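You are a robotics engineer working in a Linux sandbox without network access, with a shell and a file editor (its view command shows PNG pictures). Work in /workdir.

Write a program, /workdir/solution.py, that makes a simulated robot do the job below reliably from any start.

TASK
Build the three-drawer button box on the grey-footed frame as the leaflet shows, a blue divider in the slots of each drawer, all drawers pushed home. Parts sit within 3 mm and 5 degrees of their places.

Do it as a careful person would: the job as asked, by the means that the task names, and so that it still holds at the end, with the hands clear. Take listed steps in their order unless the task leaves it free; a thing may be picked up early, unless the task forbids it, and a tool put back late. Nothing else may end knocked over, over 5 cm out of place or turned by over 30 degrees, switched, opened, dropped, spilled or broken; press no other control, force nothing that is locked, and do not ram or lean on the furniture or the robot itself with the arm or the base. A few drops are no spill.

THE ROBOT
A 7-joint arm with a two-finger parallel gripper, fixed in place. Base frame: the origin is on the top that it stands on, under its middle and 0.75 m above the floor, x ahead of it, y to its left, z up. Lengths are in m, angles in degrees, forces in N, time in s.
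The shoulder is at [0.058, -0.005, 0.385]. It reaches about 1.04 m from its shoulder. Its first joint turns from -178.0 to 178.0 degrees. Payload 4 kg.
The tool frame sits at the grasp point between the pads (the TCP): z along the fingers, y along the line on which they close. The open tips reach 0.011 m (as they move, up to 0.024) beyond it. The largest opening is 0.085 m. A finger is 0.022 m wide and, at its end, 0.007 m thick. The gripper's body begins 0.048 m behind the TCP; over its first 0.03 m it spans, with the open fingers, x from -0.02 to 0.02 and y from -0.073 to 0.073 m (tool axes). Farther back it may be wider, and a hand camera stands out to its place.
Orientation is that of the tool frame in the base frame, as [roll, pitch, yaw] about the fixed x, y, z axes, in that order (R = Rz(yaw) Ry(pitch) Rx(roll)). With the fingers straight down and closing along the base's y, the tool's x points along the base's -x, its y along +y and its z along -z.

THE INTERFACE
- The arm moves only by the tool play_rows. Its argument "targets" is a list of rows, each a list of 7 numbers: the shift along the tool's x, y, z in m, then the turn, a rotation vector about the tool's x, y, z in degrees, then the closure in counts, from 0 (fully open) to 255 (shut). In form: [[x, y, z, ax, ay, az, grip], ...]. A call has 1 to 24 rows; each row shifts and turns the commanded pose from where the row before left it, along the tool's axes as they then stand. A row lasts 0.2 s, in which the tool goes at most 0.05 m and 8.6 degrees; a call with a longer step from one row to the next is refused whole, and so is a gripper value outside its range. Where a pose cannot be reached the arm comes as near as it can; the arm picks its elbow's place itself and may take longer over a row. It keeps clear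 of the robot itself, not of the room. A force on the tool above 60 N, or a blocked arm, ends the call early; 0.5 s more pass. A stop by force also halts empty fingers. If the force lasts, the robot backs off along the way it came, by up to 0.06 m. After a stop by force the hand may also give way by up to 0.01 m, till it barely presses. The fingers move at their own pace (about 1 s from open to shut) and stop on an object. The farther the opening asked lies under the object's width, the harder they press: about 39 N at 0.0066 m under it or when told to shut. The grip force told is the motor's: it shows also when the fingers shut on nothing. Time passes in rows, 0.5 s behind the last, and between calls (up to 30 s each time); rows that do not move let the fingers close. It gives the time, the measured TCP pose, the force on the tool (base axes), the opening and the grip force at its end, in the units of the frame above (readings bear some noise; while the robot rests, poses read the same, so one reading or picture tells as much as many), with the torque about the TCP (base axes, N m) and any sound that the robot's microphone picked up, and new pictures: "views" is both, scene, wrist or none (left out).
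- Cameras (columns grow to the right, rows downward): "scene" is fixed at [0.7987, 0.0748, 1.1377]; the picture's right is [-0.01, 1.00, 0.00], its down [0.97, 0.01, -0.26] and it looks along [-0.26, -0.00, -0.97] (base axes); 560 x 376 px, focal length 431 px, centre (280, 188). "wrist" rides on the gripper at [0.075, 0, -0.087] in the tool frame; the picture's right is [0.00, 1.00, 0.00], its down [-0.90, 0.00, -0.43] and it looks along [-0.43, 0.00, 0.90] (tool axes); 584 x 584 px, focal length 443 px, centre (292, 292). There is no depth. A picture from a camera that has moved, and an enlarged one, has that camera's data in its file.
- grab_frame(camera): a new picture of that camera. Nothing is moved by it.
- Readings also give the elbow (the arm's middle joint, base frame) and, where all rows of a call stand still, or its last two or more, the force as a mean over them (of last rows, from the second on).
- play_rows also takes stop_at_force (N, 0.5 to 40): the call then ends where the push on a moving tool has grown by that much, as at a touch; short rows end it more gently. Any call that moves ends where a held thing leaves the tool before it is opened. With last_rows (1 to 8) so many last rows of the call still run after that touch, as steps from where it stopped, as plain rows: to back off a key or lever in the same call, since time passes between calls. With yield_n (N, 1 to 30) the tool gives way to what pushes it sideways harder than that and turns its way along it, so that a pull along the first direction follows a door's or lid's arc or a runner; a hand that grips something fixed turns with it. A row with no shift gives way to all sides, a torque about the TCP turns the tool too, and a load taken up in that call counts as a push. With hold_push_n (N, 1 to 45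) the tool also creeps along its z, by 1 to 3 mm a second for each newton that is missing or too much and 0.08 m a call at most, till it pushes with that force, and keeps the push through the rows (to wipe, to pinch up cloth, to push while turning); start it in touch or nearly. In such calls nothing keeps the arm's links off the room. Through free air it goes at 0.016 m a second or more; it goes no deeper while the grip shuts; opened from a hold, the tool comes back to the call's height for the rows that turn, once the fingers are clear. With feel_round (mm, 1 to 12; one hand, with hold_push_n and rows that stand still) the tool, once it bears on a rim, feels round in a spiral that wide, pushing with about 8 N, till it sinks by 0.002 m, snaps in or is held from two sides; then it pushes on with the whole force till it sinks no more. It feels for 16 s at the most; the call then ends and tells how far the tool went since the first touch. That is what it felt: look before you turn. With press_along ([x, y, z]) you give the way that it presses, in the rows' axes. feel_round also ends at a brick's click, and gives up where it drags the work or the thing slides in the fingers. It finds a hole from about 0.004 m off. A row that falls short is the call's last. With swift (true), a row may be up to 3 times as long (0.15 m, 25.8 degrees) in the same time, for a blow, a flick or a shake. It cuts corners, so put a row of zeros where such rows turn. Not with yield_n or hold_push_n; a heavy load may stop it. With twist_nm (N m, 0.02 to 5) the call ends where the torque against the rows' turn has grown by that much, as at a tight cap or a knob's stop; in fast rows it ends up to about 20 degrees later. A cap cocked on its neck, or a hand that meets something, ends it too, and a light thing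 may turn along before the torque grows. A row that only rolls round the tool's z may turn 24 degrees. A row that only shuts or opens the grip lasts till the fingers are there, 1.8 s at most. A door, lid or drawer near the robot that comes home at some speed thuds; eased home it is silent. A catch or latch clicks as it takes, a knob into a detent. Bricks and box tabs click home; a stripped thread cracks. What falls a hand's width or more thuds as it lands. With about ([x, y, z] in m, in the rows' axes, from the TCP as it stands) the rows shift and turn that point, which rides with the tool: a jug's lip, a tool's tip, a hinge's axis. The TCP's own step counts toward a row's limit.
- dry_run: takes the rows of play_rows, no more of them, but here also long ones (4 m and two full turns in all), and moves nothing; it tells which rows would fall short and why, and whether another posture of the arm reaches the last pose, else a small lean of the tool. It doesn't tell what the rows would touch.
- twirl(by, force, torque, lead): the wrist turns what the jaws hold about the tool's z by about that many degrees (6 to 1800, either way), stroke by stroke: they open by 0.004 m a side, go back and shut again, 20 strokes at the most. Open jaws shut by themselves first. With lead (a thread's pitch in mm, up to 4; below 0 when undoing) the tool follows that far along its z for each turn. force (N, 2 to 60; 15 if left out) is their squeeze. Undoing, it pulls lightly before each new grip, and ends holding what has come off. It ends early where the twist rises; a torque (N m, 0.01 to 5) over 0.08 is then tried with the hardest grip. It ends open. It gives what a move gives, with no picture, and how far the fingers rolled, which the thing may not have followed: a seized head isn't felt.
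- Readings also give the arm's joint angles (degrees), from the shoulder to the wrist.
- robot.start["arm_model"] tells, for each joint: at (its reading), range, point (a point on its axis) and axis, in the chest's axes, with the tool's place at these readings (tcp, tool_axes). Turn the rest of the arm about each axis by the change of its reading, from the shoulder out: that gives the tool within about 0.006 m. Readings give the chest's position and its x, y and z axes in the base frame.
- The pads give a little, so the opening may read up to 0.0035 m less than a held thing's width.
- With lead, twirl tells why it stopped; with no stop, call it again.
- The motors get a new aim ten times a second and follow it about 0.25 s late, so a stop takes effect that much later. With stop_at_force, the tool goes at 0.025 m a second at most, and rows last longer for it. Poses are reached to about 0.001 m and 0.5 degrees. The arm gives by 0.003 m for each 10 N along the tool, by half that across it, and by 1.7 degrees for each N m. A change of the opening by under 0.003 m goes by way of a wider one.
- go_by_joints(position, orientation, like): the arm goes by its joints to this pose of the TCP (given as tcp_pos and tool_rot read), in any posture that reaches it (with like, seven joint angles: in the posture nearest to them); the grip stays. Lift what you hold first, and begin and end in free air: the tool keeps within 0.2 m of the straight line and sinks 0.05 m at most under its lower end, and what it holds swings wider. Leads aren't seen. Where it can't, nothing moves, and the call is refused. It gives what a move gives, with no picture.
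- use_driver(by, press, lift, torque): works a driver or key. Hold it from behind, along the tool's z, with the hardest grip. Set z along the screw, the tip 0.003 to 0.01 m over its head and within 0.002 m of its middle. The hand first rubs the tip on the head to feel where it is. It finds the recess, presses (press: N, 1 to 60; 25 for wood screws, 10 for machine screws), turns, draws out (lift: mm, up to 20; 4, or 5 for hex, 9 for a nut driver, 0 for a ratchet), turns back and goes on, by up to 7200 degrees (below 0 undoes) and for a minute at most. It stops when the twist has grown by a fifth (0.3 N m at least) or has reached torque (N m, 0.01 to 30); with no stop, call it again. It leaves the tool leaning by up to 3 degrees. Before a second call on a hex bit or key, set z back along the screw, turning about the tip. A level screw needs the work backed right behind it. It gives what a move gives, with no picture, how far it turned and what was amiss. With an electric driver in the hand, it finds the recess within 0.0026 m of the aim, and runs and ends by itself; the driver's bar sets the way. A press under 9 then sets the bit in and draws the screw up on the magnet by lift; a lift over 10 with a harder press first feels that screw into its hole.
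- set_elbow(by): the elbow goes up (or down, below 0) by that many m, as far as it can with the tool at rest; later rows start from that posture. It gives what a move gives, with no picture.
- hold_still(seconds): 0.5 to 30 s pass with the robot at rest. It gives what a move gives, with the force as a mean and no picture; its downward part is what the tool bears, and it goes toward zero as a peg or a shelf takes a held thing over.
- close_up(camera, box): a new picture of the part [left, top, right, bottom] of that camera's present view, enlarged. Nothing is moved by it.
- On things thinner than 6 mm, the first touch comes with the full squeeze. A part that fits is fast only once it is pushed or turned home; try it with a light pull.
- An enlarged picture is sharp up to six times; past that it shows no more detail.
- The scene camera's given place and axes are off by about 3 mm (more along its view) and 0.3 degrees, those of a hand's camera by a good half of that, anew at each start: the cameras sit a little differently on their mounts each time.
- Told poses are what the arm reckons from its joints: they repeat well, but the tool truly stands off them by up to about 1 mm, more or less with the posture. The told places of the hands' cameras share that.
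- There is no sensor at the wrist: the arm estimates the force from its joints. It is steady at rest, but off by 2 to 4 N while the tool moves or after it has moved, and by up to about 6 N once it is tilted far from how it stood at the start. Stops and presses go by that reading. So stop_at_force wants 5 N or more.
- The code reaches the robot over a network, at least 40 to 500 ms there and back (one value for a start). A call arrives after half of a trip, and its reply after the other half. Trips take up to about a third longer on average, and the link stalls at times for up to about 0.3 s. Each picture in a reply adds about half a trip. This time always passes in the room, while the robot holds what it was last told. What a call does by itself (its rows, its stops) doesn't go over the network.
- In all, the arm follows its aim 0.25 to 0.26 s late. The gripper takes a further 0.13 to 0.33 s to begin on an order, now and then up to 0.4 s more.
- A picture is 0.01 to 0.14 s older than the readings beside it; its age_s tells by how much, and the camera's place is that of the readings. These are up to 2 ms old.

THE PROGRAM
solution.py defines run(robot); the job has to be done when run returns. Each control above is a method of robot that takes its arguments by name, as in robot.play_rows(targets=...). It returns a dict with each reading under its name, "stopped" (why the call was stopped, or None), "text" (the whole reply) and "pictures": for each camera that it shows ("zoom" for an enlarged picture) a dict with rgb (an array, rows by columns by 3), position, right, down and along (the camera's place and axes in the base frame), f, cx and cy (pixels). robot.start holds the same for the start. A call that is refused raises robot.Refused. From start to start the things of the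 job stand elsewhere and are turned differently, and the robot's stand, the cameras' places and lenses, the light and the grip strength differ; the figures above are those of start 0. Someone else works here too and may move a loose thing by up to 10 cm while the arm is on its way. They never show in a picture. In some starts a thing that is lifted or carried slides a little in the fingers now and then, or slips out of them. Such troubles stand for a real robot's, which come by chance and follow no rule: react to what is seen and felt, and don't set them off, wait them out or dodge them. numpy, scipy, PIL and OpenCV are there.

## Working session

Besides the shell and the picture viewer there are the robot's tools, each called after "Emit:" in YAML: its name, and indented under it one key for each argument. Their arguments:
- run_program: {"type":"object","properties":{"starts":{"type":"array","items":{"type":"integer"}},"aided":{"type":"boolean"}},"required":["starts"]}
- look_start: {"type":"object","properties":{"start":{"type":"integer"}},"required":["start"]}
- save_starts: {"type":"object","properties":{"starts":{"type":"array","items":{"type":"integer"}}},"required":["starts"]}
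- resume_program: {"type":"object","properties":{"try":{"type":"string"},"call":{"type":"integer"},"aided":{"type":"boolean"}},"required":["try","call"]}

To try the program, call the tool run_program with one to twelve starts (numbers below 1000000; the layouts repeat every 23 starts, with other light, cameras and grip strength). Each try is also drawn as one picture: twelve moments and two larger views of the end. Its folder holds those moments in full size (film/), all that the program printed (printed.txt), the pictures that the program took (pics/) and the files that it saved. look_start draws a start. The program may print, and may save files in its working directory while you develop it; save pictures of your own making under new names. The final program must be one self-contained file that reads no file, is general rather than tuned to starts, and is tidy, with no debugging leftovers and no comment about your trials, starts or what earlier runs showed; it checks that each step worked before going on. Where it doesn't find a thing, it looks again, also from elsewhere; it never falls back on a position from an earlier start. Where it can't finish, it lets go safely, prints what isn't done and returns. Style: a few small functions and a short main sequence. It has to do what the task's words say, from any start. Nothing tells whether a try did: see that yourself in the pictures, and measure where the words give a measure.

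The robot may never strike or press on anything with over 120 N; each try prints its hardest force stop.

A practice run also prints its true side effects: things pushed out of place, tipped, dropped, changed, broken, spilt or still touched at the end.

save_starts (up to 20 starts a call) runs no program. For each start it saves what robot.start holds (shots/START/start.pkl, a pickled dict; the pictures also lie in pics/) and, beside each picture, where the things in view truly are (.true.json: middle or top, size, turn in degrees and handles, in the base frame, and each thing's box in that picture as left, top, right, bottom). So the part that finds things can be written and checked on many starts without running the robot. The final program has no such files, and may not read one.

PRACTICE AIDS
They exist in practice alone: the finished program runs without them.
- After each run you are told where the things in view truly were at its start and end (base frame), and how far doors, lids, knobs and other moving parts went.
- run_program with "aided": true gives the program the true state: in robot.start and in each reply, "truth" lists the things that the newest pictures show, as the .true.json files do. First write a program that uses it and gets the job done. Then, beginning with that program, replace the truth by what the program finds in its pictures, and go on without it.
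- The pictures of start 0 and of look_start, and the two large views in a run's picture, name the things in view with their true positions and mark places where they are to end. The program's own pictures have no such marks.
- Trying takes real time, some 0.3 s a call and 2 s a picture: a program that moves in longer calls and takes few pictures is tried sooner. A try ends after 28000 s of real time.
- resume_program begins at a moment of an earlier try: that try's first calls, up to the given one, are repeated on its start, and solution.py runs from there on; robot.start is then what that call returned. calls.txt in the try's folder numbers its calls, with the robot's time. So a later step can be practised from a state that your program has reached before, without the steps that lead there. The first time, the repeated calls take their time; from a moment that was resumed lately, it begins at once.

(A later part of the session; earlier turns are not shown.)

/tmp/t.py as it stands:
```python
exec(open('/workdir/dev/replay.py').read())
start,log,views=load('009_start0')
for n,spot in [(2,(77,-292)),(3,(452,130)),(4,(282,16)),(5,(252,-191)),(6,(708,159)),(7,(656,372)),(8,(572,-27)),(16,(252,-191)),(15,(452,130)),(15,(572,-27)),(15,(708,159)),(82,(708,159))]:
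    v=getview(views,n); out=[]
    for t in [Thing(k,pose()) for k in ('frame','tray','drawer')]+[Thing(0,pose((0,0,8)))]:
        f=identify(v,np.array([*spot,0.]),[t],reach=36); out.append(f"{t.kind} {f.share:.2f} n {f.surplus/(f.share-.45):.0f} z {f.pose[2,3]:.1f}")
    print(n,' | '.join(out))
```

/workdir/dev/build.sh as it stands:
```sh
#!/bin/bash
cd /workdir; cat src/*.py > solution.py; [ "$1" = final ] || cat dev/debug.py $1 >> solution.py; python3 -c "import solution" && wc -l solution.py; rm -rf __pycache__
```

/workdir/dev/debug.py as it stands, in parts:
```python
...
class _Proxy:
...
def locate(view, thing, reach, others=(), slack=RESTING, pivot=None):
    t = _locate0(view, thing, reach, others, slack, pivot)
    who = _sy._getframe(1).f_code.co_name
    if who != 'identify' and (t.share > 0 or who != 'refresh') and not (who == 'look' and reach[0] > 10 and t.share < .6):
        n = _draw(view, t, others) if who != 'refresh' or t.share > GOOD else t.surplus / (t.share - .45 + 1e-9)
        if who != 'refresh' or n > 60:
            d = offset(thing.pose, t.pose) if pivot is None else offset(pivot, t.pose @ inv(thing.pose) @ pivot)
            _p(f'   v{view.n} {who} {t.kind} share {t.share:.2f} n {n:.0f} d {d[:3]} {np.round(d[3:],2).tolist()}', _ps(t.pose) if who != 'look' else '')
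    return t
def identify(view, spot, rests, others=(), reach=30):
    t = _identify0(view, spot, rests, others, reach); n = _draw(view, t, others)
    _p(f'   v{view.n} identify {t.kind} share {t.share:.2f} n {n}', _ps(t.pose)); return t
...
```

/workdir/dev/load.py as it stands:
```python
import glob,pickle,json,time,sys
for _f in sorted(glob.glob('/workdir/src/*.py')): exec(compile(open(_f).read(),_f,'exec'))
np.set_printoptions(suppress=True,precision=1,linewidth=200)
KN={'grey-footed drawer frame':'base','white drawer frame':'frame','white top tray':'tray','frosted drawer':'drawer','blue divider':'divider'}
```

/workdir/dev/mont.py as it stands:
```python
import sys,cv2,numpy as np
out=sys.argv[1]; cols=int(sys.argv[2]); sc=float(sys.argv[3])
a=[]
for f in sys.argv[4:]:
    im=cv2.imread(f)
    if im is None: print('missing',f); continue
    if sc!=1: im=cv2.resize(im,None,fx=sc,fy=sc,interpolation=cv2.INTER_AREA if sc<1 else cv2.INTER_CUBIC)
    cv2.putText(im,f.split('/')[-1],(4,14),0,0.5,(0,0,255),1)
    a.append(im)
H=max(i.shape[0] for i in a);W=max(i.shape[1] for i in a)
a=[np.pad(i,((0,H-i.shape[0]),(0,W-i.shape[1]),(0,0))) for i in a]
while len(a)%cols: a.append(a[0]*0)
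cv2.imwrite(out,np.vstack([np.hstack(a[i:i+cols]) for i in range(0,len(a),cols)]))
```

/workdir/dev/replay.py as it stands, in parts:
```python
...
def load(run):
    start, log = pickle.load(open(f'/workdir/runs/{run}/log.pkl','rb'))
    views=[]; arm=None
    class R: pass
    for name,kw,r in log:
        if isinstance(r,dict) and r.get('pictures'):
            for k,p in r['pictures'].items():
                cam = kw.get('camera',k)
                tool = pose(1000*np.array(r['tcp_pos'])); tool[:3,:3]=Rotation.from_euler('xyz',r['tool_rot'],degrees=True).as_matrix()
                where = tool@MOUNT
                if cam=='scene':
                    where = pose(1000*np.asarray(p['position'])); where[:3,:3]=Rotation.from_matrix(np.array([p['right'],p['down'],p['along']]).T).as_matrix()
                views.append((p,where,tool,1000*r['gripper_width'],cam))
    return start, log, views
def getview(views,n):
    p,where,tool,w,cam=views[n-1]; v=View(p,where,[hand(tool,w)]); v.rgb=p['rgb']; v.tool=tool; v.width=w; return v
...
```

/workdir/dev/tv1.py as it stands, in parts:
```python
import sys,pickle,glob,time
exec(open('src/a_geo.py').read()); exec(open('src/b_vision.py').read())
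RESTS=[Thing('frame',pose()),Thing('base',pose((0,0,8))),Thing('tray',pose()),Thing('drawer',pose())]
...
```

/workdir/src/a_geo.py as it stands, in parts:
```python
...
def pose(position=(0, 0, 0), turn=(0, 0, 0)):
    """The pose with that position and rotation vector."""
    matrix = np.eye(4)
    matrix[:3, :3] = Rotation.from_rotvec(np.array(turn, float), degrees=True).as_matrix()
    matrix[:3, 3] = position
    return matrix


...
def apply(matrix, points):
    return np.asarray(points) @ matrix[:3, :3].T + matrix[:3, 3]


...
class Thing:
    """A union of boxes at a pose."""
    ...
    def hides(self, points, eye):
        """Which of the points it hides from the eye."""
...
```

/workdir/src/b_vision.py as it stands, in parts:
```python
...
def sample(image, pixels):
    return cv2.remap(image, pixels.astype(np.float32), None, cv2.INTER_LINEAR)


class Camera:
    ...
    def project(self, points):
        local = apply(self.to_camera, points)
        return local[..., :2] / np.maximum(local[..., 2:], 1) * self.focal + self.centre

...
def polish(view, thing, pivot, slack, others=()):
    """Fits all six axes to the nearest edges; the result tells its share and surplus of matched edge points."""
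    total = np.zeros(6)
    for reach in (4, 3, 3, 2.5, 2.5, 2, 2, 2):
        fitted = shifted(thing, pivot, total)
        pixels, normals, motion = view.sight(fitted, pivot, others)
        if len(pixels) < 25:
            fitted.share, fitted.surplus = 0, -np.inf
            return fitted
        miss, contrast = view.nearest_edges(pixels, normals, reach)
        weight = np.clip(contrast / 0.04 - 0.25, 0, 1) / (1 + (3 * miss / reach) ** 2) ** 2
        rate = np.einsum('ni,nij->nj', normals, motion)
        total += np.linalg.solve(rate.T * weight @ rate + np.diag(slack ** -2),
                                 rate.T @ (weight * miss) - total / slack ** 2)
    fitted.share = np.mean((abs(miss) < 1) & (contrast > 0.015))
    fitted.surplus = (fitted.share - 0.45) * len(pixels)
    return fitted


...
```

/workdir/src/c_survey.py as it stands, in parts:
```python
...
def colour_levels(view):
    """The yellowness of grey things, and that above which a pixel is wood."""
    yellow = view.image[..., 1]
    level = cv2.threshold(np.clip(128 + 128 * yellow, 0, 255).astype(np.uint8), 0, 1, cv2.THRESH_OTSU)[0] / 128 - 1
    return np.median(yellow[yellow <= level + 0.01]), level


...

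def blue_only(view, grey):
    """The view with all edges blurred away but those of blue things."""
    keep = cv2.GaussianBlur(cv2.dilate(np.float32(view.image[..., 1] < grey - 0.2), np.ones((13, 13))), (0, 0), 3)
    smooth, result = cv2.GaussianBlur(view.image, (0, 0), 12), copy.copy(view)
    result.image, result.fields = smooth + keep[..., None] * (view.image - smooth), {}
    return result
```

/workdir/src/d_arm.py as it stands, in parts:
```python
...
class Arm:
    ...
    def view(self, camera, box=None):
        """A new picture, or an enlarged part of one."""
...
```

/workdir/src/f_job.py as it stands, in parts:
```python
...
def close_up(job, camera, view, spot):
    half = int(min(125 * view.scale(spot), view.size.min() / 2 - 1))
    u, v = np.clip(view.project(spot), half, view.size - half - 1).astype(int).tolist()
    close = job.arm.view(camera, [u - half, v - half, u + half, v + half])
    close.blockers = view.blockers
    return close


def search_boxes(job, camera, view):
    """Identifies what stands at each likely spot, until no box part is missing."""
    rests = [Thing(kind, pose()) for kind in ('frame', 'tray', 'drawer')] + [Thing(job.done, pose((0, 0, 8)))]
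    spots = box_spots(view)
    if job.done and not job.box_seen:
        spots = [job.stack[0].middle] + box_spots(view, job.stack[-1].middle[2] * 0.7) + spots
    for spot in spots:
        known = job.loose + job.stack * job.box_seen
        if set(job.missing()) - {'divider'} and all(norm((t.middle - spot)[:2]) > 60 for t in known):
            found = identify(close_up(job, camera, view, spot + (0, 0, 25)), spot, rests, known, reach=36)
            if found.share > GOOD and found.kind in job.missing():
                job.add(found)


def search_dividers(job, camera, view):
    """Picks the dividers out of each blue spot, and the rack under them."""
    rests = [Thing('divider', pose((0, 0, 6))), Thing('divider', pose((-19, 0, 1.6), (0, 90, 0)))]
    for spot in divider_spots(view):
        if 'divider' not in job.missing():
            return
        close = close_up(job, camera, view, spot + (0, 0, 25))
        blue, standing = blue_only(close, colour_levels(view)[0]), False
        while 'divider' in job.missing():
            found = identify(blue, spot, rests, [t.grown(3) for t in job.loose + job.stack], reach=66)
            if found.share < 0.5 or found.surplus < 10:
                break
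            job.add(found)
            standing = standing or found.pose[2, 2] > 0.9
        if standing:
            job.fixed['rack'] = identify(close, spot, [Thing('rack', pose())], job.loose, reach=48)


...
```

```bash
cd /workdir && python3 - <<'E'
p='dev/replay.py'; s=open(p).read()
s=s.replace("""    for name,kw,r in log:
        if isinstance(r,dict) and r.get('pictures'):
            for k,p in r['pictures'].items():
""","""    last=start
    for name,kw,r in log:
        if isinstance(r,dict) and 'tcp_pos' in r: last=r
        if isinstance(r,dict) and r.get('pictures'):
            for k,p in r['pictures'].items():
                r=last
""")
open(p,'w').write(s)
E
python3 /tmp/t.py
```

```text
2 frame 0.57 n 391 z -1.8 | tray 0.87 n 407 z 4.9 | drawer 0.47 n 458 z -1.1 | 0 0.44 n 511 z 7.3
3 frame 0.97 n 397 z 10.8 | tray 0.54 n 410 z 1.7 | drawer 0.46 n 450 z -1.0 | 0 0.96 n 541 z 12.1
4 frame 0.96 n 445 z 3.7 | tray 0.51 n 407 z -3.7 | drawer 0.37 n 458 z 0.6 | 0 0.79 n 522 z 5.7
5 frame 0.86 n 446 z 4.6 | tray 0.33 n 407 z 0.5 | drawer 0.49 n 445 z 1.9 | 0 0.79 n 546 z 6.2
6 frame 0.43 n 414 z -2.4 | tray 0.47 n 419 z -3.1 | drawer 0.84 n 508 z 4.1 | 0 0.39 n 561 z 8.7
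7 frame 0.40 n 397 z -0.8 | tray 0.44 n 411 z 2.8 | drawer 0.90 n 450 z 2.2 | 0 0.43 n 549 z 7.1
8 frame 0.47 n 419 z 0.2 | tray 0.52 n 403 z -3.1 | drawer 0.95 n 458 z 2.0 | 0 0.40 n 505 z 9.5
16 frame 0.91 n 200 z -1.4 | tray 0.47 n 207 z 2.1 | drawer 0.43 n 169 z -0.2 | 0 0.68 n 237 z 9.9
15 frame 0.96 n 434 z 6.8 | tray 0.56 n 404 z 2.1 | drawer 0.63 n 490 z 0.7 | 0 0.95 n 501 z 7.2
15 frame 0.54 n 379 z 0.3 | tray 0.60 n 413 z -0.2 | drawer 0.88 n 488 z -0.3 | 0 0.42 n 520 z 2.1
15 frame 0.50 n 370 z -0.8 | tray 0.66 n 362 z 0.5 | drawer 0.87 n 474 z -1.6 | 0 0.54 n 420 z 4.0
82 frame 0.57 n 235 z 1.4 | tray 0.53 n 300 z 0.2 | drawer 0.83 n 375 z -1.2 | 0 0.46 n 280 z 8.2
```

```bash
cd /workdir && python3 - <<'E'
p='src/b_vision.py'; s=open(p).read()
s=s.replace("""    fitted.share = np.mean((abs(miss) < 1) & (contrast > 0.015))
    fitted.surplus = (fitted.share - 0.45) * len(pixels)
""","""    fitted.share = np.mean((abs(miss) < 1) & (contrast > 0.015))
    fitted.surplus = np.sum((abs(miss) < 1) * np.clip(contrast / 0.05, 0, 1) - 0.45)
    fitted.count = len(pixels)
""").replace("fitted.share, fitted.surplus = 0, -np.inf","fitted.share, fitted.surplus, fitted.count = 0, -np.inf, 0")
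open(p,'w').write(s)
E
sed -i 's/n {f.surplus\/(f.share-.45):.0f}/n {f.count} S {f.surplus:.0f}/' /tmp/t.py; python3 /tmp/t.py
```

```text
2 frame 0.57 n 391 S 44 z -1.8 | tray 0.87 n 407 S 169 z 4.9 | drawer 0.46 n 458 S -9 z -1.1 | 0 0.44 n 511 S -28 z 7.3
3 frame 0.97 n 397 S 195 z 10.8 | tray 0.53 n 410 S -8 z 1.6 | drawer 0.46 n 450 S -24 z -1.0 | 0 0.96 n 541 S 263 z 12.1
4 frame 0.96 n 445 S 219 z 3.7 | tray 0.51 n 407 S -23 z -3.7 | drawer 0.37 n 458 S -73 z 0.6 | 0 0.79 n 522 S 167 z 5.7
5 frame 0.86 n 446 S 172 z 4.6 | tray 0.33 n 407 S -68 z 0.5 | drawer 0.49 n 445 S -8 z 1.9 | 0 0.79 n 546 S 153 z 6.2
6 frame 0.43 n 414 S -5 z -2.4 | tray 0.47 n 419 S 12 z -3.1 | drawer 0.84 n 508 S 182 z 4.1 | 0 0.39 n 561 S -26 z 8.7
7 frame 0.40 n 397 S -15 z -0.8 | tray 0.44 n 411 S -7 z 2.8 | drawer 0.90 n 450 S 191 z 2.2 | 0 0.41 n 552 S -25 z 8.8
8 frame 0.46 n 419 S 4 z 0.5 | tray 0.52 n 403 S 9 z -3.1 | drawer 0.95 n 458 S 203 z 2.0 | 0 0.40 n 505 S -29 z 9.5
16 frame 0.91 n 200 S 85 z -1.4 | tray 0.47 n 207 S -1 z 2.1 | drawer 0.43 n 169 S -7 z -0.2 | 0 0.68 n 237 S 43 z 9.9
15 frame 0.96 n 434 S 218 z 6.8 | tray 0.56 n 404 S 28 z 2.1 | drawer 0.63 n 490 S 46 z 0.7 | 0 0.95 n 501 S 248 z 7.2
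15 frame 0.54 n 379 S 28 z 0.3 | tray 0.60 n 413 S 47 z -0.2 | drawer 0.88 n 488 S 188 z -0.3 | 0 0.42 n 520 S -18 z 2.1
15 frame 0.50 n 370 S 14 z -0.8 | tray 0.66 n 364 S 66 z 0.6 | drawer 0.87 n 474 S 182 z -1.6 | 0 0.54 n 420 S 29 z 4.0
82 frame 0.57 n 235 S 19 z 1.4 | tray 0.53 n 300 S 24 z 0.2 | drawer 0.83 n 375 S 128 z -1.2 | 0 0.46 n 280 S 3 z 8.2
```

```bash
cd /workdir && python3 - <<'E'
p='src/c_survey.py'; s=open(p).read()
s=s.replace('''def blue_only(''','''def has_foot(view, frame):
    """Whether there is grey foot, not wood, beside the walls of a frame."""
    rim = apply(frame.pose, [(x, y, 0.2) for x in (-67, 67) for y in range(-36, 37, 8)])
    yellow = sample(view.image, view.project(rim)[None])[0, ~frame.hides(rim, view.eye), 1]
    return 2 * np.sum(yellow < colour_levels(view)[1]) > len(yellow)


def blue_only(''')
open(p,'w').write(s)
p='src/f_job.py'; s=open(p).read()
s=s.replace('''    rests = [Thing(kind, pose()) for kind in ('frame', 'tray', 'drawer')] + [Thing(job.done, pose((0, 0, 8)))]
''','''    frame, tray, drawer = (Thing(kind, pose()) for kind in ('frame', 'tray', 'drawer'))
    box = Thing(job.done, pose((0, 0, 8)))
''').replace('''            found = identify(close_up(job, camera, view, spot + (0, 0, 25)), spot, rests, known, reach=36)
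''','''            close = close_up(job, camera, view, spot + (0, 0, 25))
            found = identify(close, spot, [frame, tray, drawer, box], known, reach=36)
            if found.kind in ('frame', 0):
                found = identify(close, found.middle, [box if has_foot(close, found) else frame], known, reach=12)
''').replace('''    rests = [Thing('divider', pose((0, 0, 6))), Thing('divider', pose((-19, 0, 1.6), (0, 90, 0)))]
''','''    rests = [Thing('divider', pose((0, 0, 6)))]
''')
open(p,'w').write(s)
p='dev/debug.py'; s=open(p).read()
s=s.replace("t.surplus / (t.share - .45 + 1e-9)","t.count")
open(p,'w').write(s)
E
cat >> /tmp/t.py <<'E'
for n,spot in [(3,(452,130)),(4,(282,16)),(5,(252,-191)),(16,(252,-191)),(15,(452,130))]:
    v=getview(views,n)
    for t in [Thing('frame',pose()),Thing(0,pose((0,0,8)))]:
        f=identify(v,np.array([*spot,0.]),[t],reach=36)
        rim = apply(f.pose, [(x, y, 0.2) for x in (-67, 67) for y in range(-36, 37, 8)])
        print(n,t.kind,has_foot(v,f), np.round(colour_levels(v),2).tolist(), np.round(sample(v.image, v.project(rim)[None])[0, ~f.hides(rim, v.eye), 1],2).tolist())
E
python3 /tmp/t.py | tail -10; dev/build.sh
```

```text
3 frame True [-0.06, 0.16] [-0.09000000357627869, -0.07999999821186066, -0.07999999821186066, -0.10000000149011612, -0.10000000149011612, -0.09000000357627869, -0.10000000149011612, -0.10000000149011612, -0.10000000149011612, -0.07999999821186066]
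3 0 True [-0.06, 0.16] [-0.07999999821186066, -0.07999999821186066, -0.07999999821186066, -0.10000000149011612, -0.10000000149011612, -0.09000000357627869, -0.10000000149011612, -0.10000000149011612, -0.09000000357627869, -0.07999999821186066]
4 frame False [-0.06, 0.16] [0.2800000011920929, 0.27000001072883606, 0.28999999165534973, 0.30000001192092896, 0.2800000011920929, 0.2800000011920929, 0.2800000011920929, 0.30000001192092896, 0.27000001072883606, 0.25999999046325684]
4 0 False [-0.06, 0.16] [0.2800000011920929, 0.27000001072883606, 0.28999999165534973, 0.30000001192092896, 0.2800000011920929, 0.2800000011920929, 0.2800000011920929, 0.30000001192092896, 0.27000001072883606, 0.25]
5 frame False [-0.07, 0.15] [0.25, 0.3700000047683716, 0.36000001430511475, 0.36000001430511475, 0.36000001430511475, 0.36000001430511475, 0.3499999940395355, 0.3499999940395355, 0.33000001311302185]
5 0 False [-0.07, 0.15] [0.25999999046325684, 0.36000001430511475, 0.36000001430511475, 0.3499999940395355, 0.36000001430511475, 0.36000001430511475, 0.3499999940395355, 0.3499999940395355, 0.33000001311302185]
16 frame False [-0.03, 0.16] [0.17000000178813934, 0.18000000715255737, 0.18000000715255737, 0.1899999976158142, 0.18000000715255737, 0.18000000715255737, 0.20000000298023224, 0.17000000178813934]
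16 0 False [-0.03, 0.16] [0.20000000298023224, 0.20000000298023224, 0.17000000178813934, 0.18000000715255737, 0.1899999976158142, 0.20000000298023224, 0.1899999976158142, 0.1899999976158142]
15 frame True [-0.04, 0.15] [-0.07999999821186066, -0.10000000149011612, -0.10000000149011612, -0.09000000357627869, -0.09000000357627869, -0.09000000357627869, -0.09000000357627869, -0.10000000149011612, -0.07999999821186066, -0.09000000357627869]
15 0 True [-0.04, 0.15] [-0.07999999821186066, -0.10000000149011612, -0.10000000149011612, -0.09000000357627869, -0.09000000357627869, -0.09000000357627869, -0.09000000357627869, -0.10000000149011612, -0.07999999821186066, -0.09000000357627869]
1051 solution.py
```

```bash
cd /workdir && sed -i 's/np.sum(yellow < colour_levels(view)\[1\])/np.sum(yellow < np.mean(colour_levels(view)))/' src/c_survey.py && dev/build.sh
```

```text
1051 solution.py
```

Emit:
run_program:
  starts: [0]

```text
start 0: the program ran to its end; ended at 225 s after 130 calls; force stops 0; side effects: chest divider is still touched; picture: runs/010_start0/film.png
truly, at the start (base frame, m): grey-footed drawer frame middle [0.453, 0.131, 0.033], turned -33.0 degrees; white drawer frame middle [0.282, 0.015, 0.029], turned 152.0 degrees; white drawer frame middle [0.251, -0.193, 0.029], turned 133.0 degrees; white top tray middle [0.077, -0.293, 0.013], turned -152.0 degrees; frosted drawer middle [0.649, 0.378, 0.022], turned -132.0 degrees; blue divider middle [0.535, 0.25, 0.025], turned 45.0 degrees; frosted drawer middle [0.565, -0.033, 0.022], turned -59.0 degrees; blue divider middle [0.564, 0.278, 0.025], turned 45.0 degrees; frosted drawer middle [0.709, 0.15, 0.022], turned 7.0 degrees; blue divider middle [0.592, 0.306, 0.025], turned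 45.0 degrees
truly, at the end (base frame, m): grey-footed drawer frame middle [0.453, 0.132, 0.033], turned -33.0 degrees; white drawer frame middle [0.282, 0.015, 0.029], turned 152.0 degrees; white drawer frame middle [0.251, -0.193, 0.029], turned 133.0 degrees; white top tray middle [0.077, -0.293, 0.013], turned -152.0 degrees; frosted drawer middle [0.649, 0.378, 0.022], turned -132.0 degrees; blue divider middle [0.535, 0.25, 0.025], turned 45.0 degrees; frosted drawer middle [0.447, 0.122, 0.034], turned -33.0 degrees; blue divider middle [0.564, 0.278, 0.025], turned 45.0 degrees; frosted drawer middle [0.709, 0.15, 0.022], turned 7.0 degrees; blue divider middle [0.454, 0.131, 0.119], turned -34.0 degrees; leaflet middle [0.29, 0.372, 0.133], turned 57.0 degrees
OP stopped in row 10: the force on the tool changed by as much as was asked; the commanded pose now lies on the row's line, as far along as the tool got [-2.5, 0.5, 0.1] [0.453, 0.129, 0.0977] [12.6, 43.5, -8.9, 112.3, 16.3, 26.1, 23.0]
[ 206.4 c118]    ease 45 left [ -0.3   0.9 -26.8] [0.1 0.1 0.1] F [-2.5, 0.5, 0.1]
[ 207.2 c119]    v51 look divider share 0.80 n 182 d [ 0.9 -0.  -2.1] [-0.01, -2.67, 0.04] 
[ 207.2 c119]    v51 look divider share 0.63 n 166 d [ 3.  -0.   4.9] [-0.06, 8.34, -0.0] 
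[ 207.2 c119]    v51 look divider share 0.71 n 168 d [ 9.3 -0.1  0.3] [-0.07, 0.96, 0.02] 
[ 207.2 c119]    v51 look divider share 0.67 n 178 d [-10.2   0.1   4.3] [0.11, 9.35, -0.01] 
[ 207.2 c119]    v51 look divider share 0.77 n 182 d [-2.  -0.1 -3.8] [-0.07, 0.79, 0.03] 
[ 207.2 c119]    v51 look divider share 0.67 n 180 d [-7.4 -0.1 -5.4] [-0.1, -7.59, 0.04] 
[ 207.2 c119]    v51 look divider share 0.68 n 178 d [-11.1   0.   -2.9] [-0.08, -10.84, -0.03] 
[ 207.2 c119]    v51 look divider share 0.63 n 178 d [-14.4   0.1  -3.8] [-0.02, -12.83, -0.03] 
[ 207.2 c119]    v51 look divider share 0.74 n 141 d [-17.6   0.1  -8.3] [0.02, -10.13, -0.02] 
[ 207.2 c119]    insert error divider 31.0 [ 0.4 -2.4 28.2] [-2.9 -0.1 -0.1]
divider: the divider did not go home
[ 209.5 c120] insert divider pull 0 dither [0.6 0.  0. ] w 2.7 joints [ 10.9  37.7 -11.4 111.1  14.5  33.2  24.4]
[ 212.8 c122]    v52 look divider share 0.81 n 182 d [-0.6  0.   1.3] [-0.0, 2.6, -0.01] 
[ 212.8 c122]    v52 sight drawer share 0.94 n 387 d [-0.2  0.5  0.2] [0.09, -0.03, 0.0] [452.8 126.5  11.3] yaw -32.91 tilt 0.16,-0.11
[ 212.8 c122]    v52 refresh frame share 0.80 n 125 d [ 0.7  0.1 -0.6] [-0.01, 0.08, 0.17] [283.4  11.7  -0.2] yaw 151.75 tilt 0.27,0.59
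[ 216.2 c124]    v53 look divider share 0.81 n 182 d [-0.2  0.   0.7] [-0.01, 0.1, -0.01] 
[ 222.3 c128]    STOP stopped in row 8: the force on the tool changed by as much as was asked; the commanded pose now lies on the row's line, as far along as the tool got [-3.0, -0.1, 2.3] [0.4524, 0.1288, 0.1016] [11.6, 42.8, -9.6, 112.9, 16.2, 25.6, 23.3]
[ 222.3 c128]    ease 45 left [  0.8   1.3 -30.6] [ 0.  -0.6  0. ] F [-3.0, -0.1, 2.3]
[ 223.1 c129]    v54 look divider share 0.81 n 182 d [ 2.1 -0.   0.9] [-0.04, -4.81, -0.02] 
[ 223.1 c129]    insert error divider 33.1 [ 0.9 -3.7 29. ] [-4.2 -0.   0. ]
divider: the divider did not go home
Not done: divider, frame, drawer, divider, frame, drawer, divider, tray
[ 225.0 c130] END real 235 done 1
```

```bash
cd /workdir && grep -v "look divider share 0.[5-7]" runs/010_start0/printed.txt | cut -c1-260 | head -130
```

```text
[   0.0 c0] survey {'drawer': 3, 'divider': 3, 'frame': 2, 'tray': 1, 0: 1}
[   0.0 c0] park (0, 25)
[   9.9 c3]    v1 find_leaflet leaflet share 0.84 n 232 d [ 1.  -4.9 -2.6] [0.21, 1.51, -2.55] [371.1 324.1   0.2] yaw 57.04 tilt -0.04,-28.47
[   9.9 c4]    v2 identify tray share 0.87 n 407 [  77.2 -292.     4.9] yaw -152.01 tilt 0.08,0.02
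[   9.9 c5]    v3 identify 0 share 0.96 n 541 [452.5 130.1  12.1] yaw -32.97 tilt -0.33,-0.05
[   9.9 c5]    v3 identify 0 share 0.96 n 541 [452.5 130.1  12.1] yaw -32.97 tilt -0.32,-0.05
[   9.9 c6]    v4 identify frame share 0.97 n 396 [282.6  15.9   3.8] yaw 151.68 tilt 0.36,0.21
[   9.9 c6]    v4 identify frame share 0.97 n 396 [282.6  15.9   3.7] yaw 151.68 tilt 0.36,0.22
[   9.9 c7]    v5 identify frame share 0.86 n 446 [ 251.1 -191.8    4.6] yaw 132.99 tilt 0.03,0.22
[   9.9 c7]    v5 identify frame share 0.86 n 446 [ 251.  -191.8    4.6] yaw 132.99 tilt 0.03,0.22
[   9.9 c8]    v6 identify drawer share 0.87 n 508 [708.6 159.1   3.6] yaw 6.75 tilt -0.37,0.04
[   9.9 c9]    v7 identify drawer share 0.90 n 450 [656.6 372.7   2.2] yaw -132.38 tilt -0.02,-0.43
[   9.9 c10]    v8 identify drawer share 0.95 n 458 [572.4 -27.7   2. ] yaw -59.07 tilt -0.16,-0.45
[   9.9 c11]    v9 identify divider share 0.80 n 218 [535.9 250.6   6.2] yaw -135.05 tilt -0.06,0.00
[   9.9 c11]    v9 identify divider share 0.51 n 69 [623.5 326.9   6. ] yaw 45.76 tilt 0.02,0.00
[   9.9 c11]    v9 identify rack share 0.63 n 123 [555.5 291.3   0.2] yaw 135.00 tilt 0.07,-0.02
[  24.8 c13]    v11 identify divider share 0.79 n 218 [590.5 303.3   3.1] yaw 45.14 tilt 0.17,0.02
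[  24.8 c13]    v11 identify divider share 0.00 n 0 [535.3 248.7   6. ] yaw -135.00 tilt 0.00,0.00
[  24.8 c13]    v11 identify rack share 0.79 n 107 [560.  272.4  -1.8] yaw 45.06 tilt 0.21,-0.00
[  24.8 c13] park (-50, 35)
[  24.8 c14] REFUSED go_by_joints it found no way there; nothing moved
[  29.8 c16]    v12 find_leaflet leaflet share 0.84 n 232 d [ 1.2 -4.5 -2.9] [0.19, 1.5, -2.54] [371.1 324.4  -0.2] yaw 57.05 tilt -0.03,-28.49
[  29.8 c17]    v13 identify divider share 0.43 n 70 [622.5 327.6   6. ] yaw 46.45 tilt 0.00,-0.00
[  31.6 c18] park (50, 35)
[  36.5 c20]    v15 find_leaflet leaflet share 0.84 n 232 d [ 1.3 -4.4 -3. ] [0.18, 1.5, -2.54] [371.  324.5  -0.4] yaw 57.05 tilt -0.03,-28.49
[  36.5 c21]    v16 identify divider share 0.53 n 76 [620.4 329.4   6. ] yaw 46.70 tilt 0.02,0.00
[  38.2 c23]    v18 identify divider share 0.21 n 217 [573.8 287.6   6.1] yaw -118.41 tilt 0.08,0.02
[  38.2 c24]    v19 identify divider share 0.25 n 217 [225.1 460.8   5.9] yaw 153.21 tilt -0.00,0.00
[  38.2 c25]    v20 identify divider share 0.25 n 64 [342.8 278.6   6. ] yaw 146.93 tilt -0.00,0.00
[  38.2 c25] park (0, 55)
[  43.3 c27]    v21 find_leaflet leaflet share 0.84 n 232 d [ 1.  -4.9 -2.7] [0.18, 1.52, -2.55] [371.1 324.1   0.1] yaw 57.03 tilt -0.05,-28.49
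[  43.3 c28]    v22 identify divider share 0.54 n 74 [620.9 329.    6. ] yaw 46.60 tilt 0.03,0.00
[  45.1 c30]    v24 identify divider share 0.27 n 218 [573.9 281.    7.8] yaw 28.27 tilt -0.04,0.08
[  45.1 c30] park (0, 0)
[  51.0 c32]    v25 find_leaflet leaflet share 0.84 n 232 d [ 1.1 -4.7 -2.7] [0.2, 1.5, -2.55] [371.1 324.2  -0. ] yaw 57.04 tilt -0.03,-28.48
[  51.0 c33]    v26 identify divider share 0.42 n 73 [621.5 328.5   6. ] yaw -133.49 tilt -0.04,-0.00
[  52.7 c35]    v28 identify divider share 0.67 n 82 [534.1 246.4   5.9] yaw -134.90 tilt -0.07,-0.01
[  52.7 c35]    v28 identify rack share 0.32 n 104 [509.3 219.2  -0.2] yaw 147.09 tilt 0.01,-0.01
[  52.7 c35] fetch drawer [708.6 159.1] at [-37.  -56.5  44. ] lean 0 roll 0 joints [ 7.5  6.3  2.8 91.7 -0.5 82.   1.6]
[  62.7 c38]    v29 sight drawer share 0.46 n 449 d [-3.  -1.6 -0.1] [0.24, 0.1, 0.49] [705.8 157.2   3.5] yaw 7.24 tilt -0.47,0.28
drawer: the drawer is not where it was
[  64.8 c40] survey {'drawer': 1}
[  68.2 c43]    v31 identify drawer share 0.94 n 481 [706.5 155.6  -0.9] yaw 6.98 tilt -0.04,-0.18
[  68.2 c43] fetch drawer [572.4 -27.7] at [-37.  -56.5  44. ] lean 0 roll 0 joints [13.5 52.   0.2 54.9 -0.2 73.5 -6.6]
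[  76.8 c46]    v32 sight drawer share 0.91 n 454 d [-0.7 -2.4 -2.4] [0.21, -0.2, 0.29] [570.  -28.4  -0.4] yaw -58.77 tilt 0.04,-0.24
[  81.5 c48]    ease 35 left [ 0.  -0.1  0.3] [ 0.1  0.  -0. ] F [-0.2, 0.3, -1.1]
[  84.3 c50] insert drawer pull 30 dither [0.6 0.  0. ] w 2.7 joints [  3.5  49.2  10.2 107.3 -17.8  25.3 -39.3]
[  88.7 c52]    v33 look drawer share 0.83 n 201 d [ 0.4  1.7 -0.2] [-0.18, -0.63, -0.12] 
[  88.7 c52]    v33 sight base share 0.90 n 155 d [-1.  -3.1 -2.9] [-0.1, -0.13, 0.27] [449.9 128.1   9.2] yaw -32.70 tilt -0.19,-0.15
[  88.7 c52]    v33 refresh frame share 0.82 n 96 d [-0.4  2.5 -1.6] [0.07, 0.03, 0.17] [281.8  13.5   2.2] yaw 151.84 tilt 0.33,0.28
[  92.4 c54]    v34 look drawer share 0.72 n 201 d [-0.7  0.   0.5] [0.03, 0.85, -0.02] 
[  92.4 c54]    v34 look drawer share 0.62 n 233 d [ 6.   0.1 -1.4] [0.08, 1.86, 0.05] 
[  92.4 c54]    v34 look drawer share 0.72 n 201 d [-0.7  0.   0.5] [0.03, 8.84, -0.02] 
[  92.4 c54]    v34 look drawer share 0.73 n 201 d [-0.7  0.   0.5] [0.03, 0.83, -0.02] 
[  92.4 c54]    v34 look drawer share 0.75 n 201 d [-0.7  0.   0.4] [0.02, -7.21, -0.02] 
[  97.3 c57]    STOP stopped in row 5: the force on the tool changed by as much as was asked; the commanded pose now lies on the row's line, as far along as the tool got [-1.3, -1.1, 1.0] [0.3728, 0.0754, 0.1012] [16.3, 37.6, 4.1, 130.5, -11.8, 12.4, -34.5]
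[  97.3 c57]    ease 49 left [  0.6   0.1 -42.4] [ 0.1 -0.3 -0.2] F [-1.3, -1.1, 1.0]
drawer: the drawer caught on the frame
[  98.9 c58] insert drawer pull 30 dither [-0.6  0.   0. ] w 2.7 joints [ 18.   31.6   6.5 129.4 -10.6  19.6 -35.3]
[ 102.6 c60]    v35 look drawer share 0.83 n 202 d [ 0.5  0.  -0.4] [-0.04, -0.44, -0.03] 
[ 102.6 c60]    v35 sight base share 0.94 n 161 d [ 0.  -0.1 -0.5] [-0.09, -0.11, -0.03] [449.9 128.    8.6] yaw -32.73 tilt -0.08,-0.25
[ 102.6 c60]    v35 refresh frame share 0.91 n 93 d [ 0.7  0.3 -0.5] [0.05, -0.03, -0.22] [281.   13.6   1.7] yaw 151.62 tilt 0.37,0.33
[ 106.2 c62]    v36 look drawer share 0.78 n 200 d [-0.5  0.1 -0.2] [0.15, 0.45, 0.02] 
[ 106.2 c62]    v36 look drawer share 0.79 n 200 d [-0.5  0.1 -0.2] [0.15, 8.46, 0.03] 
[ 106.2 c62]    v36 look drawer share 0.78 n 200 d [-0.5  0.1 -0.2] [0.15, 0.45, 0.02] 
[ 106.2 c62]    v36 look drawer share 0.71 n 200 d [-0.7 -0.   0.5] [0.07, -7.2, 0.04] 
[ 106.2 c62]    v36 look drawer share 0.64 n 220 d [-2.9  0.1  4.5] [0.06, -12.01, -0.01] 
[ 115.2 c66]    ease 49 left [-0.2  0.2  1.2] [-0.1 -0.1 -0. ] F [-0.7, 0.7, 0.6]
[ 117.6 c67]    ease 30 left [0.1 0.1 0.3] [-0.1 -0.2 -0.1] F [-2.2, -1.5, -1.6]
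[ 118.6 c68]    ease 2 left [-0.2 -0.3 -0.2] [-0.2 -0.2 -0.1] F [-1.6, 0.1, -1.2]
[ 119.4 c69]    v37 look drawer share 0.83 n 200 d [-0.1  0.   0.3] [0.05, 0.16, -0.0] 
[ 119.4 c69]    insert error drawer 1.4 [-0.2  0.3 -0.8] [ 0.1 -0.3 -0.1]
[ 119.4 c69] let_go joints [ 18.9  46.    2.8 126.4 -14.7   8.  -35.4] ideal [ 17.9  46.2   0.  125.6   0.    8.3 -50.9]
[ 124.1 c72]    v38 sight drawer share 0.82 n 397 d [-0.1 -0.2  0.2] [-0.13, 0.04, -0.09] [449.2 127.4  12. ] yaw -32.93 tilt 0.21,-0.23
[ 124.1 c72]    v38 refresh frame share 0.77 n 132 d [ 0.4  1.  -0.6] [0.21, -0.18, 0.7] [280.2  13.    1.1] yaw 152.32 tilt 0.55,0.54
[ 124.1 c72]    v38 refresh base share 0.99 n 101 d [-0.8  0.4 -1.3] [0.04, -0.02, -0.21] [449.5 128.8   7.3] yaw -32.94 tilt -0.06,-0.21
[ 124.1 c72]    check error drawer 1.1 [ 0.5 -0.3  0.6] [-0.  -0.3  0. ]
[ 124.1 c72] fetch divider [590.5 303.3] at [ 0.  0. 41.] lean 0 roll 0 joints [ 22.4  35.4   7.4 126.  -13.2  19.4 -36.8]
[ 133.8 c76]    v39 sight divider share 0.89 n 194 d [ 3.9 -1.3  1.6] [-0.11, 0.06, 0.02] [594.2 305.2   4.7] yaw 45.16 tilt 0.11,-0.08
[ 133.8 c76]    v39 refresh drawer share 0.95 n 401 d [ 0.3  2.  -2.8] [0.46, -0.04, 0.27] [657.9 371.2  -0.6] yaw -132.11 tilt 0.02,0.03
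[ 133.8 c76]    v39 refresh drawer share 0.89 n 62 d [ 4.2 -0.9 -0.6] [0.07, 0.06, 0.18] [710.8 155.3  -1.5] yaw 7.16 tilt -0.11,-0.11
[ 138.8 c78]    ease 35 left [ 0.6 -0.7 -0.6] [-0.1 -0.1 -0.1] F [-0.7, 0.4, 1.1]
[ 141.6 c80] insert divider pull 0 dither [0 0 0] w 2.7 joints [ 16.8  66.6 -28.8  66.4  32.8  54.7  85.6]
[ 147.0 c82]    v40 sight drawer share 0.94 n 163 d [ 3.6  0.3 -0.2] [-0.05, 0.27, -0.12] [452.4 125.7  11.7] yaw -33.06 tilt -0.06,-0.28
[ 150.3 c84]    v41 look divider share 0.80 n 122 d [-2.1  0.1  2.5] [-0.21, 2.45, -0.23] 
[ 150.3 c84]    v41 look divider share 0.80 n 122 d [-2.2  0.1  2.7] [-0.24, -5.19, -0.22] 
[ 157.2 c88]    STOP stopped in row 11: the force on the tool changed by as much as was asked; the commanded pose now lies on the row's line, as far along as the tool got [-2.1, -1.1, -0.9] [0.4514, 0.1282, 0.0943] [12.1, 43.6, -8.5, 113.5, 14.9, 23.9, 24.7]
[ 157.2 c88]    ease 45 left [  1.2   1.5 -23.7] [0.  0.2 0.2] F [-2.1, -1.1, -0.9]
[ 158.0 c89]    v42 look divider share 0.82 n 182 d [ 1.8 -0.2 -6. ] [-0.14, -3.08, 0.08] 
[ 158.0 c89]    insert error divider 32.7 [ 0.3 -2.7 29.8] [-3.1 -0.2 -0. ]
divider: the divider did not go home
[ 159.8 c90] insert divider pull 0 dither [0.6 0.  0. ] w 2.7 joints [ 10.6  38.9 -10.6 112.7  13.7  29.3  25.8]
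[ 163.1 c92]    v43 sight drawer share 0.91 n 410 d [-0.1  0.4 -0.5] [0.07, -0.22, 0.21] [452.5 126.   11.2] yaw -32.85 tilt 0.16,-0.21
[ 163.1 c92]    v43 refresh frame share 0.75 n 91 d [-5.1 -1.6  0.9] [0.01, 0.06, -1.12] [285.5  12.    2. ] yaw 151.20 tilt 0.48,0.55
[ 173.6 c98]    STOP stopped in row 11: the force on the tool changed by as much as was asked; the commanded pose now lies on the row's line, as far along as the tool got [-1.6, -0.4, 1.5] [0.452, 0.1291, 0.0957] [12.3, 43.3, -8.6, 113.6, 15.5, 23.7, 23.9]
[ 173.6 c98]    ease 45 left [  0.7   0.3 -22.3] [ 0.1  0.1 -0. ] F [-1.6, -0.4, 1.5]
[ 174.4 c99]    v45 look divider share 0.80 n 182 d [-1.   0.  -0.7] [0.02, 7.3, -0.01] 
[ 174.4 c99]    insert error divider 23.3 [ 0.5 -2.5 22.2] [-1.  -0.1 -0.1]
divider: the divider did not go home
[ 176.7 c100] insert divider pull 0 dither [-0.6  0.   0. ] w 2.7 joints [ 10.1  37.6 -11.4 112.1  13.7  31.4  25.6]
[ 180.1 c102]    v46 look divider share 0.82 n 182 d [ 0.3 -0.1 -0.5] [-0.1, 2.07, 0.04] 
[ 180.1 c102]    v46 sight drawer share 0.94 n 418 d [-0.2  0.1  0. ] [0.13, -0.0, -0.11] [452.4 126.2  11.2] yaw -32.96 tilt 0.16,-0.08
[ 180.1 c102]    v46 refresh frame share 0.76 n 134 d [ 0.6 -0.2 -0.3] [0.04, 0.13, 0.38] [285.1  12.4   1.7] yaw 151.59 tilt 0.36,0.59
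[ 183.5 c104]    v47 look divider share 0.80 n 182 d [ 0.2 -0.  -1.4] [-0.01, -0.07, 0.0] 
[ 190.1 c108]    STOP stopped in row 9: the force on the tool changed by as much as was asked; the commanded pose now lies on the row's line, as far along as the tool got [-1.5, -0.6, 0.9] [0.4507, 0.13, 0.0973] [12.9, 43.2, -8.5, 113.1, 15.9, 25.1, 23.1]
[ 190.1 c108]    ease 45 left [  1.1   0.4 -26.5] [ 0.2 -0.1  0.1] F [-1.5, -0.6, 0.9]
[ 190.9 c109]    v48 look divider share 0.80 n 182 d [ 1.  -0.  -2.1] [-0.0, -3.18, 0.02] 
[ 190.9 c109]    v48 look divider share 0.80 n 182 d [-1.8 -0.1 -3.2] [-0.05, 0.54, 0.01] 
[ 190.9 c109]    insert error divider 29.5 [-0.3 -1.9 28.8] [ 0.7 -0.3  0.1]
divider: the divider did not go home
[ 193.0 c110] insert divider pull 0 dither [0 0 0] w 2.7 joints [ 11.4  38.8 -10.5 112.2  14.6  30.5  24.3]
[ 196.3 c112]    v49 look divider share 0.83 n 123 d [-3. -0.  6.] [-0.25, 5.79, -0.04] 
[ 196.3 c112]    v49 sight drawer share 0.90 n 359 d [ 0.3 -0.1 -0.1] [-0.13, 0.02, 0.04] [452.7 126.   11.1] yaw -32.91 tilt 0.14,-0.20
[ 196.3 c112]    v49 refresh frame share 0.82 n 136 d [ 0.5  1.2 -1.3] [0.01, 0.01, -0.01] [284.   11.6   0.4] yaw 151.58 tilt 0.35,0.60
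[ 206.4 c118]    STOP stopped in row 10: the force on the tool changed by as much as was asked; the commanded pose now lies on the row's line, as far along as the tool got [-2.5, 0.5, 0.1] [0.453, 0.129, 0.0977] [12.6, 43.5, -8.9, 112.3, 16.3, 26.1, 23.0]
[ 206.4 c118]    ease 45 left [ -0.3   0.9 -26.8] [0.1 0.1 0.1] F [-2.5, 0.5, 0.1]
[ 207.2 c119]    v51 look divider share 0.80 n 182 d [ 0.9 -0.  -2.1] [-0.01, -2.67, 0.04] 
[ 207.2 c119]    insert error divider 31.0 [ 0.4 -2.4 28.2] [-2.9 -0.1 -0.1]
divider: the divider did not go home
[ 209.5 c120] insert divider pull 0 dither [0.6 0.  0. ] w 2.7 joints [ 10.9  37.7 -11.4 111.1  14.5  33.2  24.4]
[ 212.8 c122]    v52 look divider share 0.81 n 182 d [-0.6  0.   1.3] [-0.0, 2.6, -0.01] 
[ 212.8 c122]    v52 sight drawer share 0.94 n 387 d [-0.2  0.5  0.2] [0.09, -0.03, 0.0] [452.8 126.5  11.3] yaw -32.91 tilt 0.16,-0.11
[ 212.8 c122]    v52 refresh frame share 0.80 n 125 d [ 0.7  0.1 -0.6] [-0.01, 0.08, 0.17] [283.4  11.7  -0.2] yaw 151.75 tilt 0.27,0.59
[ 216.2 c124]    v53 look divider share 0.81 n 182 d [-0.2  0.   0.7] [-0.01, 0.1, -0.01] 
[ 222.3 c128]    STOP stopped in row 8: the force on the tool changed by as much as was asked; the commanded pose now lies on the row's line, as far along as the tool got [-3.0, -0.1, 2.3] [0.4524, 0.1288, 0.1016] [11.6, 42.8, -9.6, 112.9, 16.2, 25.6, 23.3]
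[ 222.3 c128]    ease 45 left [  0.8   1.3 -30.6] [ 0.  -0.6  0. ] F [-3.0, -0.1, 2.3]
[ 223.1 c129]    v54 look divider share 0.81 n 182 d [ 2.1 -0.   0.9] [-0.04, -4.81, -0.02] 
[ 223.1 c129]    insert error divider 33.1 [ 0.9 -3.7 29. ] [-4.2 -0.   0. ]
divider: the divider did not go home
Not done: divider, frame, drawer, divider, frame, drawer, divider, tray
```

```bash
cd /workdir && python3 dev/mont.py /tmp/m.png 2 0.9 runs/010_start0/v039.jpg runs/010_start0/v040.jpg runs/010_start0/v041.jpg runs/010_start0/v042.jpg
```

```text
(no output)
```

View /tmp/m.png

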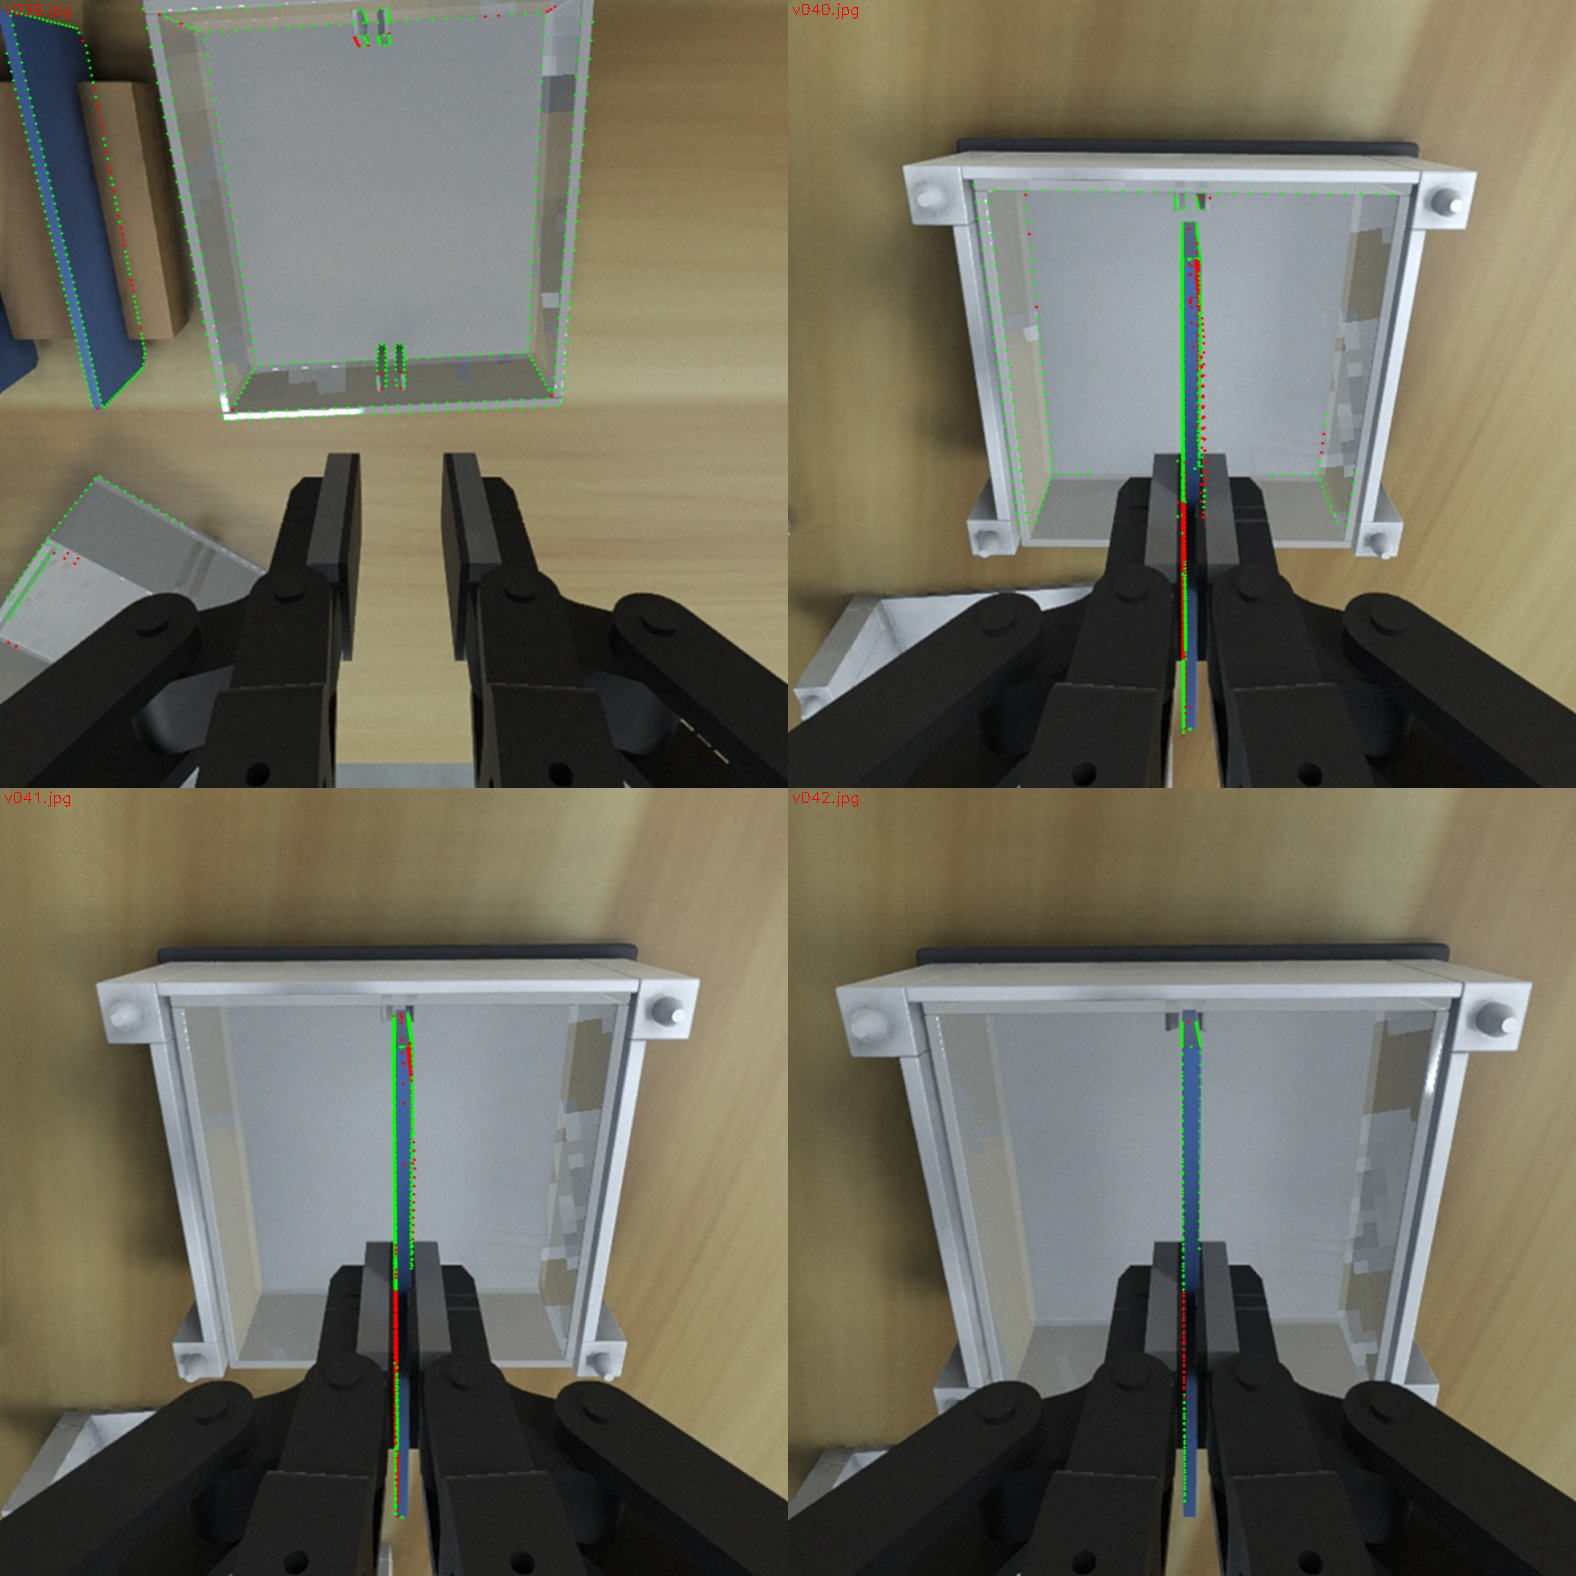

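```bash
cd /workdir && sed -n 80,90p runs/010_start0/calls.txt | cut -c1-200; cat > dev/x1.py <<'E'
def run(robot):
    r=_Proxy(robot)
    def go(dz,n=1,views=None):
        kw={'views':views} if views else {}
        q=r.play_rows(targets=[[0,0,dz/1000/n,0,0,0,255]]*n+[[0,0,0,0,0,0,255]]*3,**kw)
        print(q['tcp_pos'],q['tool_rot'],q['force'],q['ft_torque'],q['gripper_width'],q['stopped']); return q
    go(0)
    go(8,3)
    for k in range(22): q=go(2,1,'wrist' if k in (3,8,12,21) else None)
    print(q['text'])
E
dev/build.sh dev/x1.py
```

```text
80 146.2 s play_rows
81 147.0 s play_rows
82 149.5 s play_rows
83 150.3 s play_rows
84 152.0 s play_rows
85 153.2 s play_rows
86 154.4 s play_rows
87 157.2 s play_rows
88 158.0 s play_rows
89 159.8 s play_rows
90 162.3 s play_rows
1061 solution.py
```

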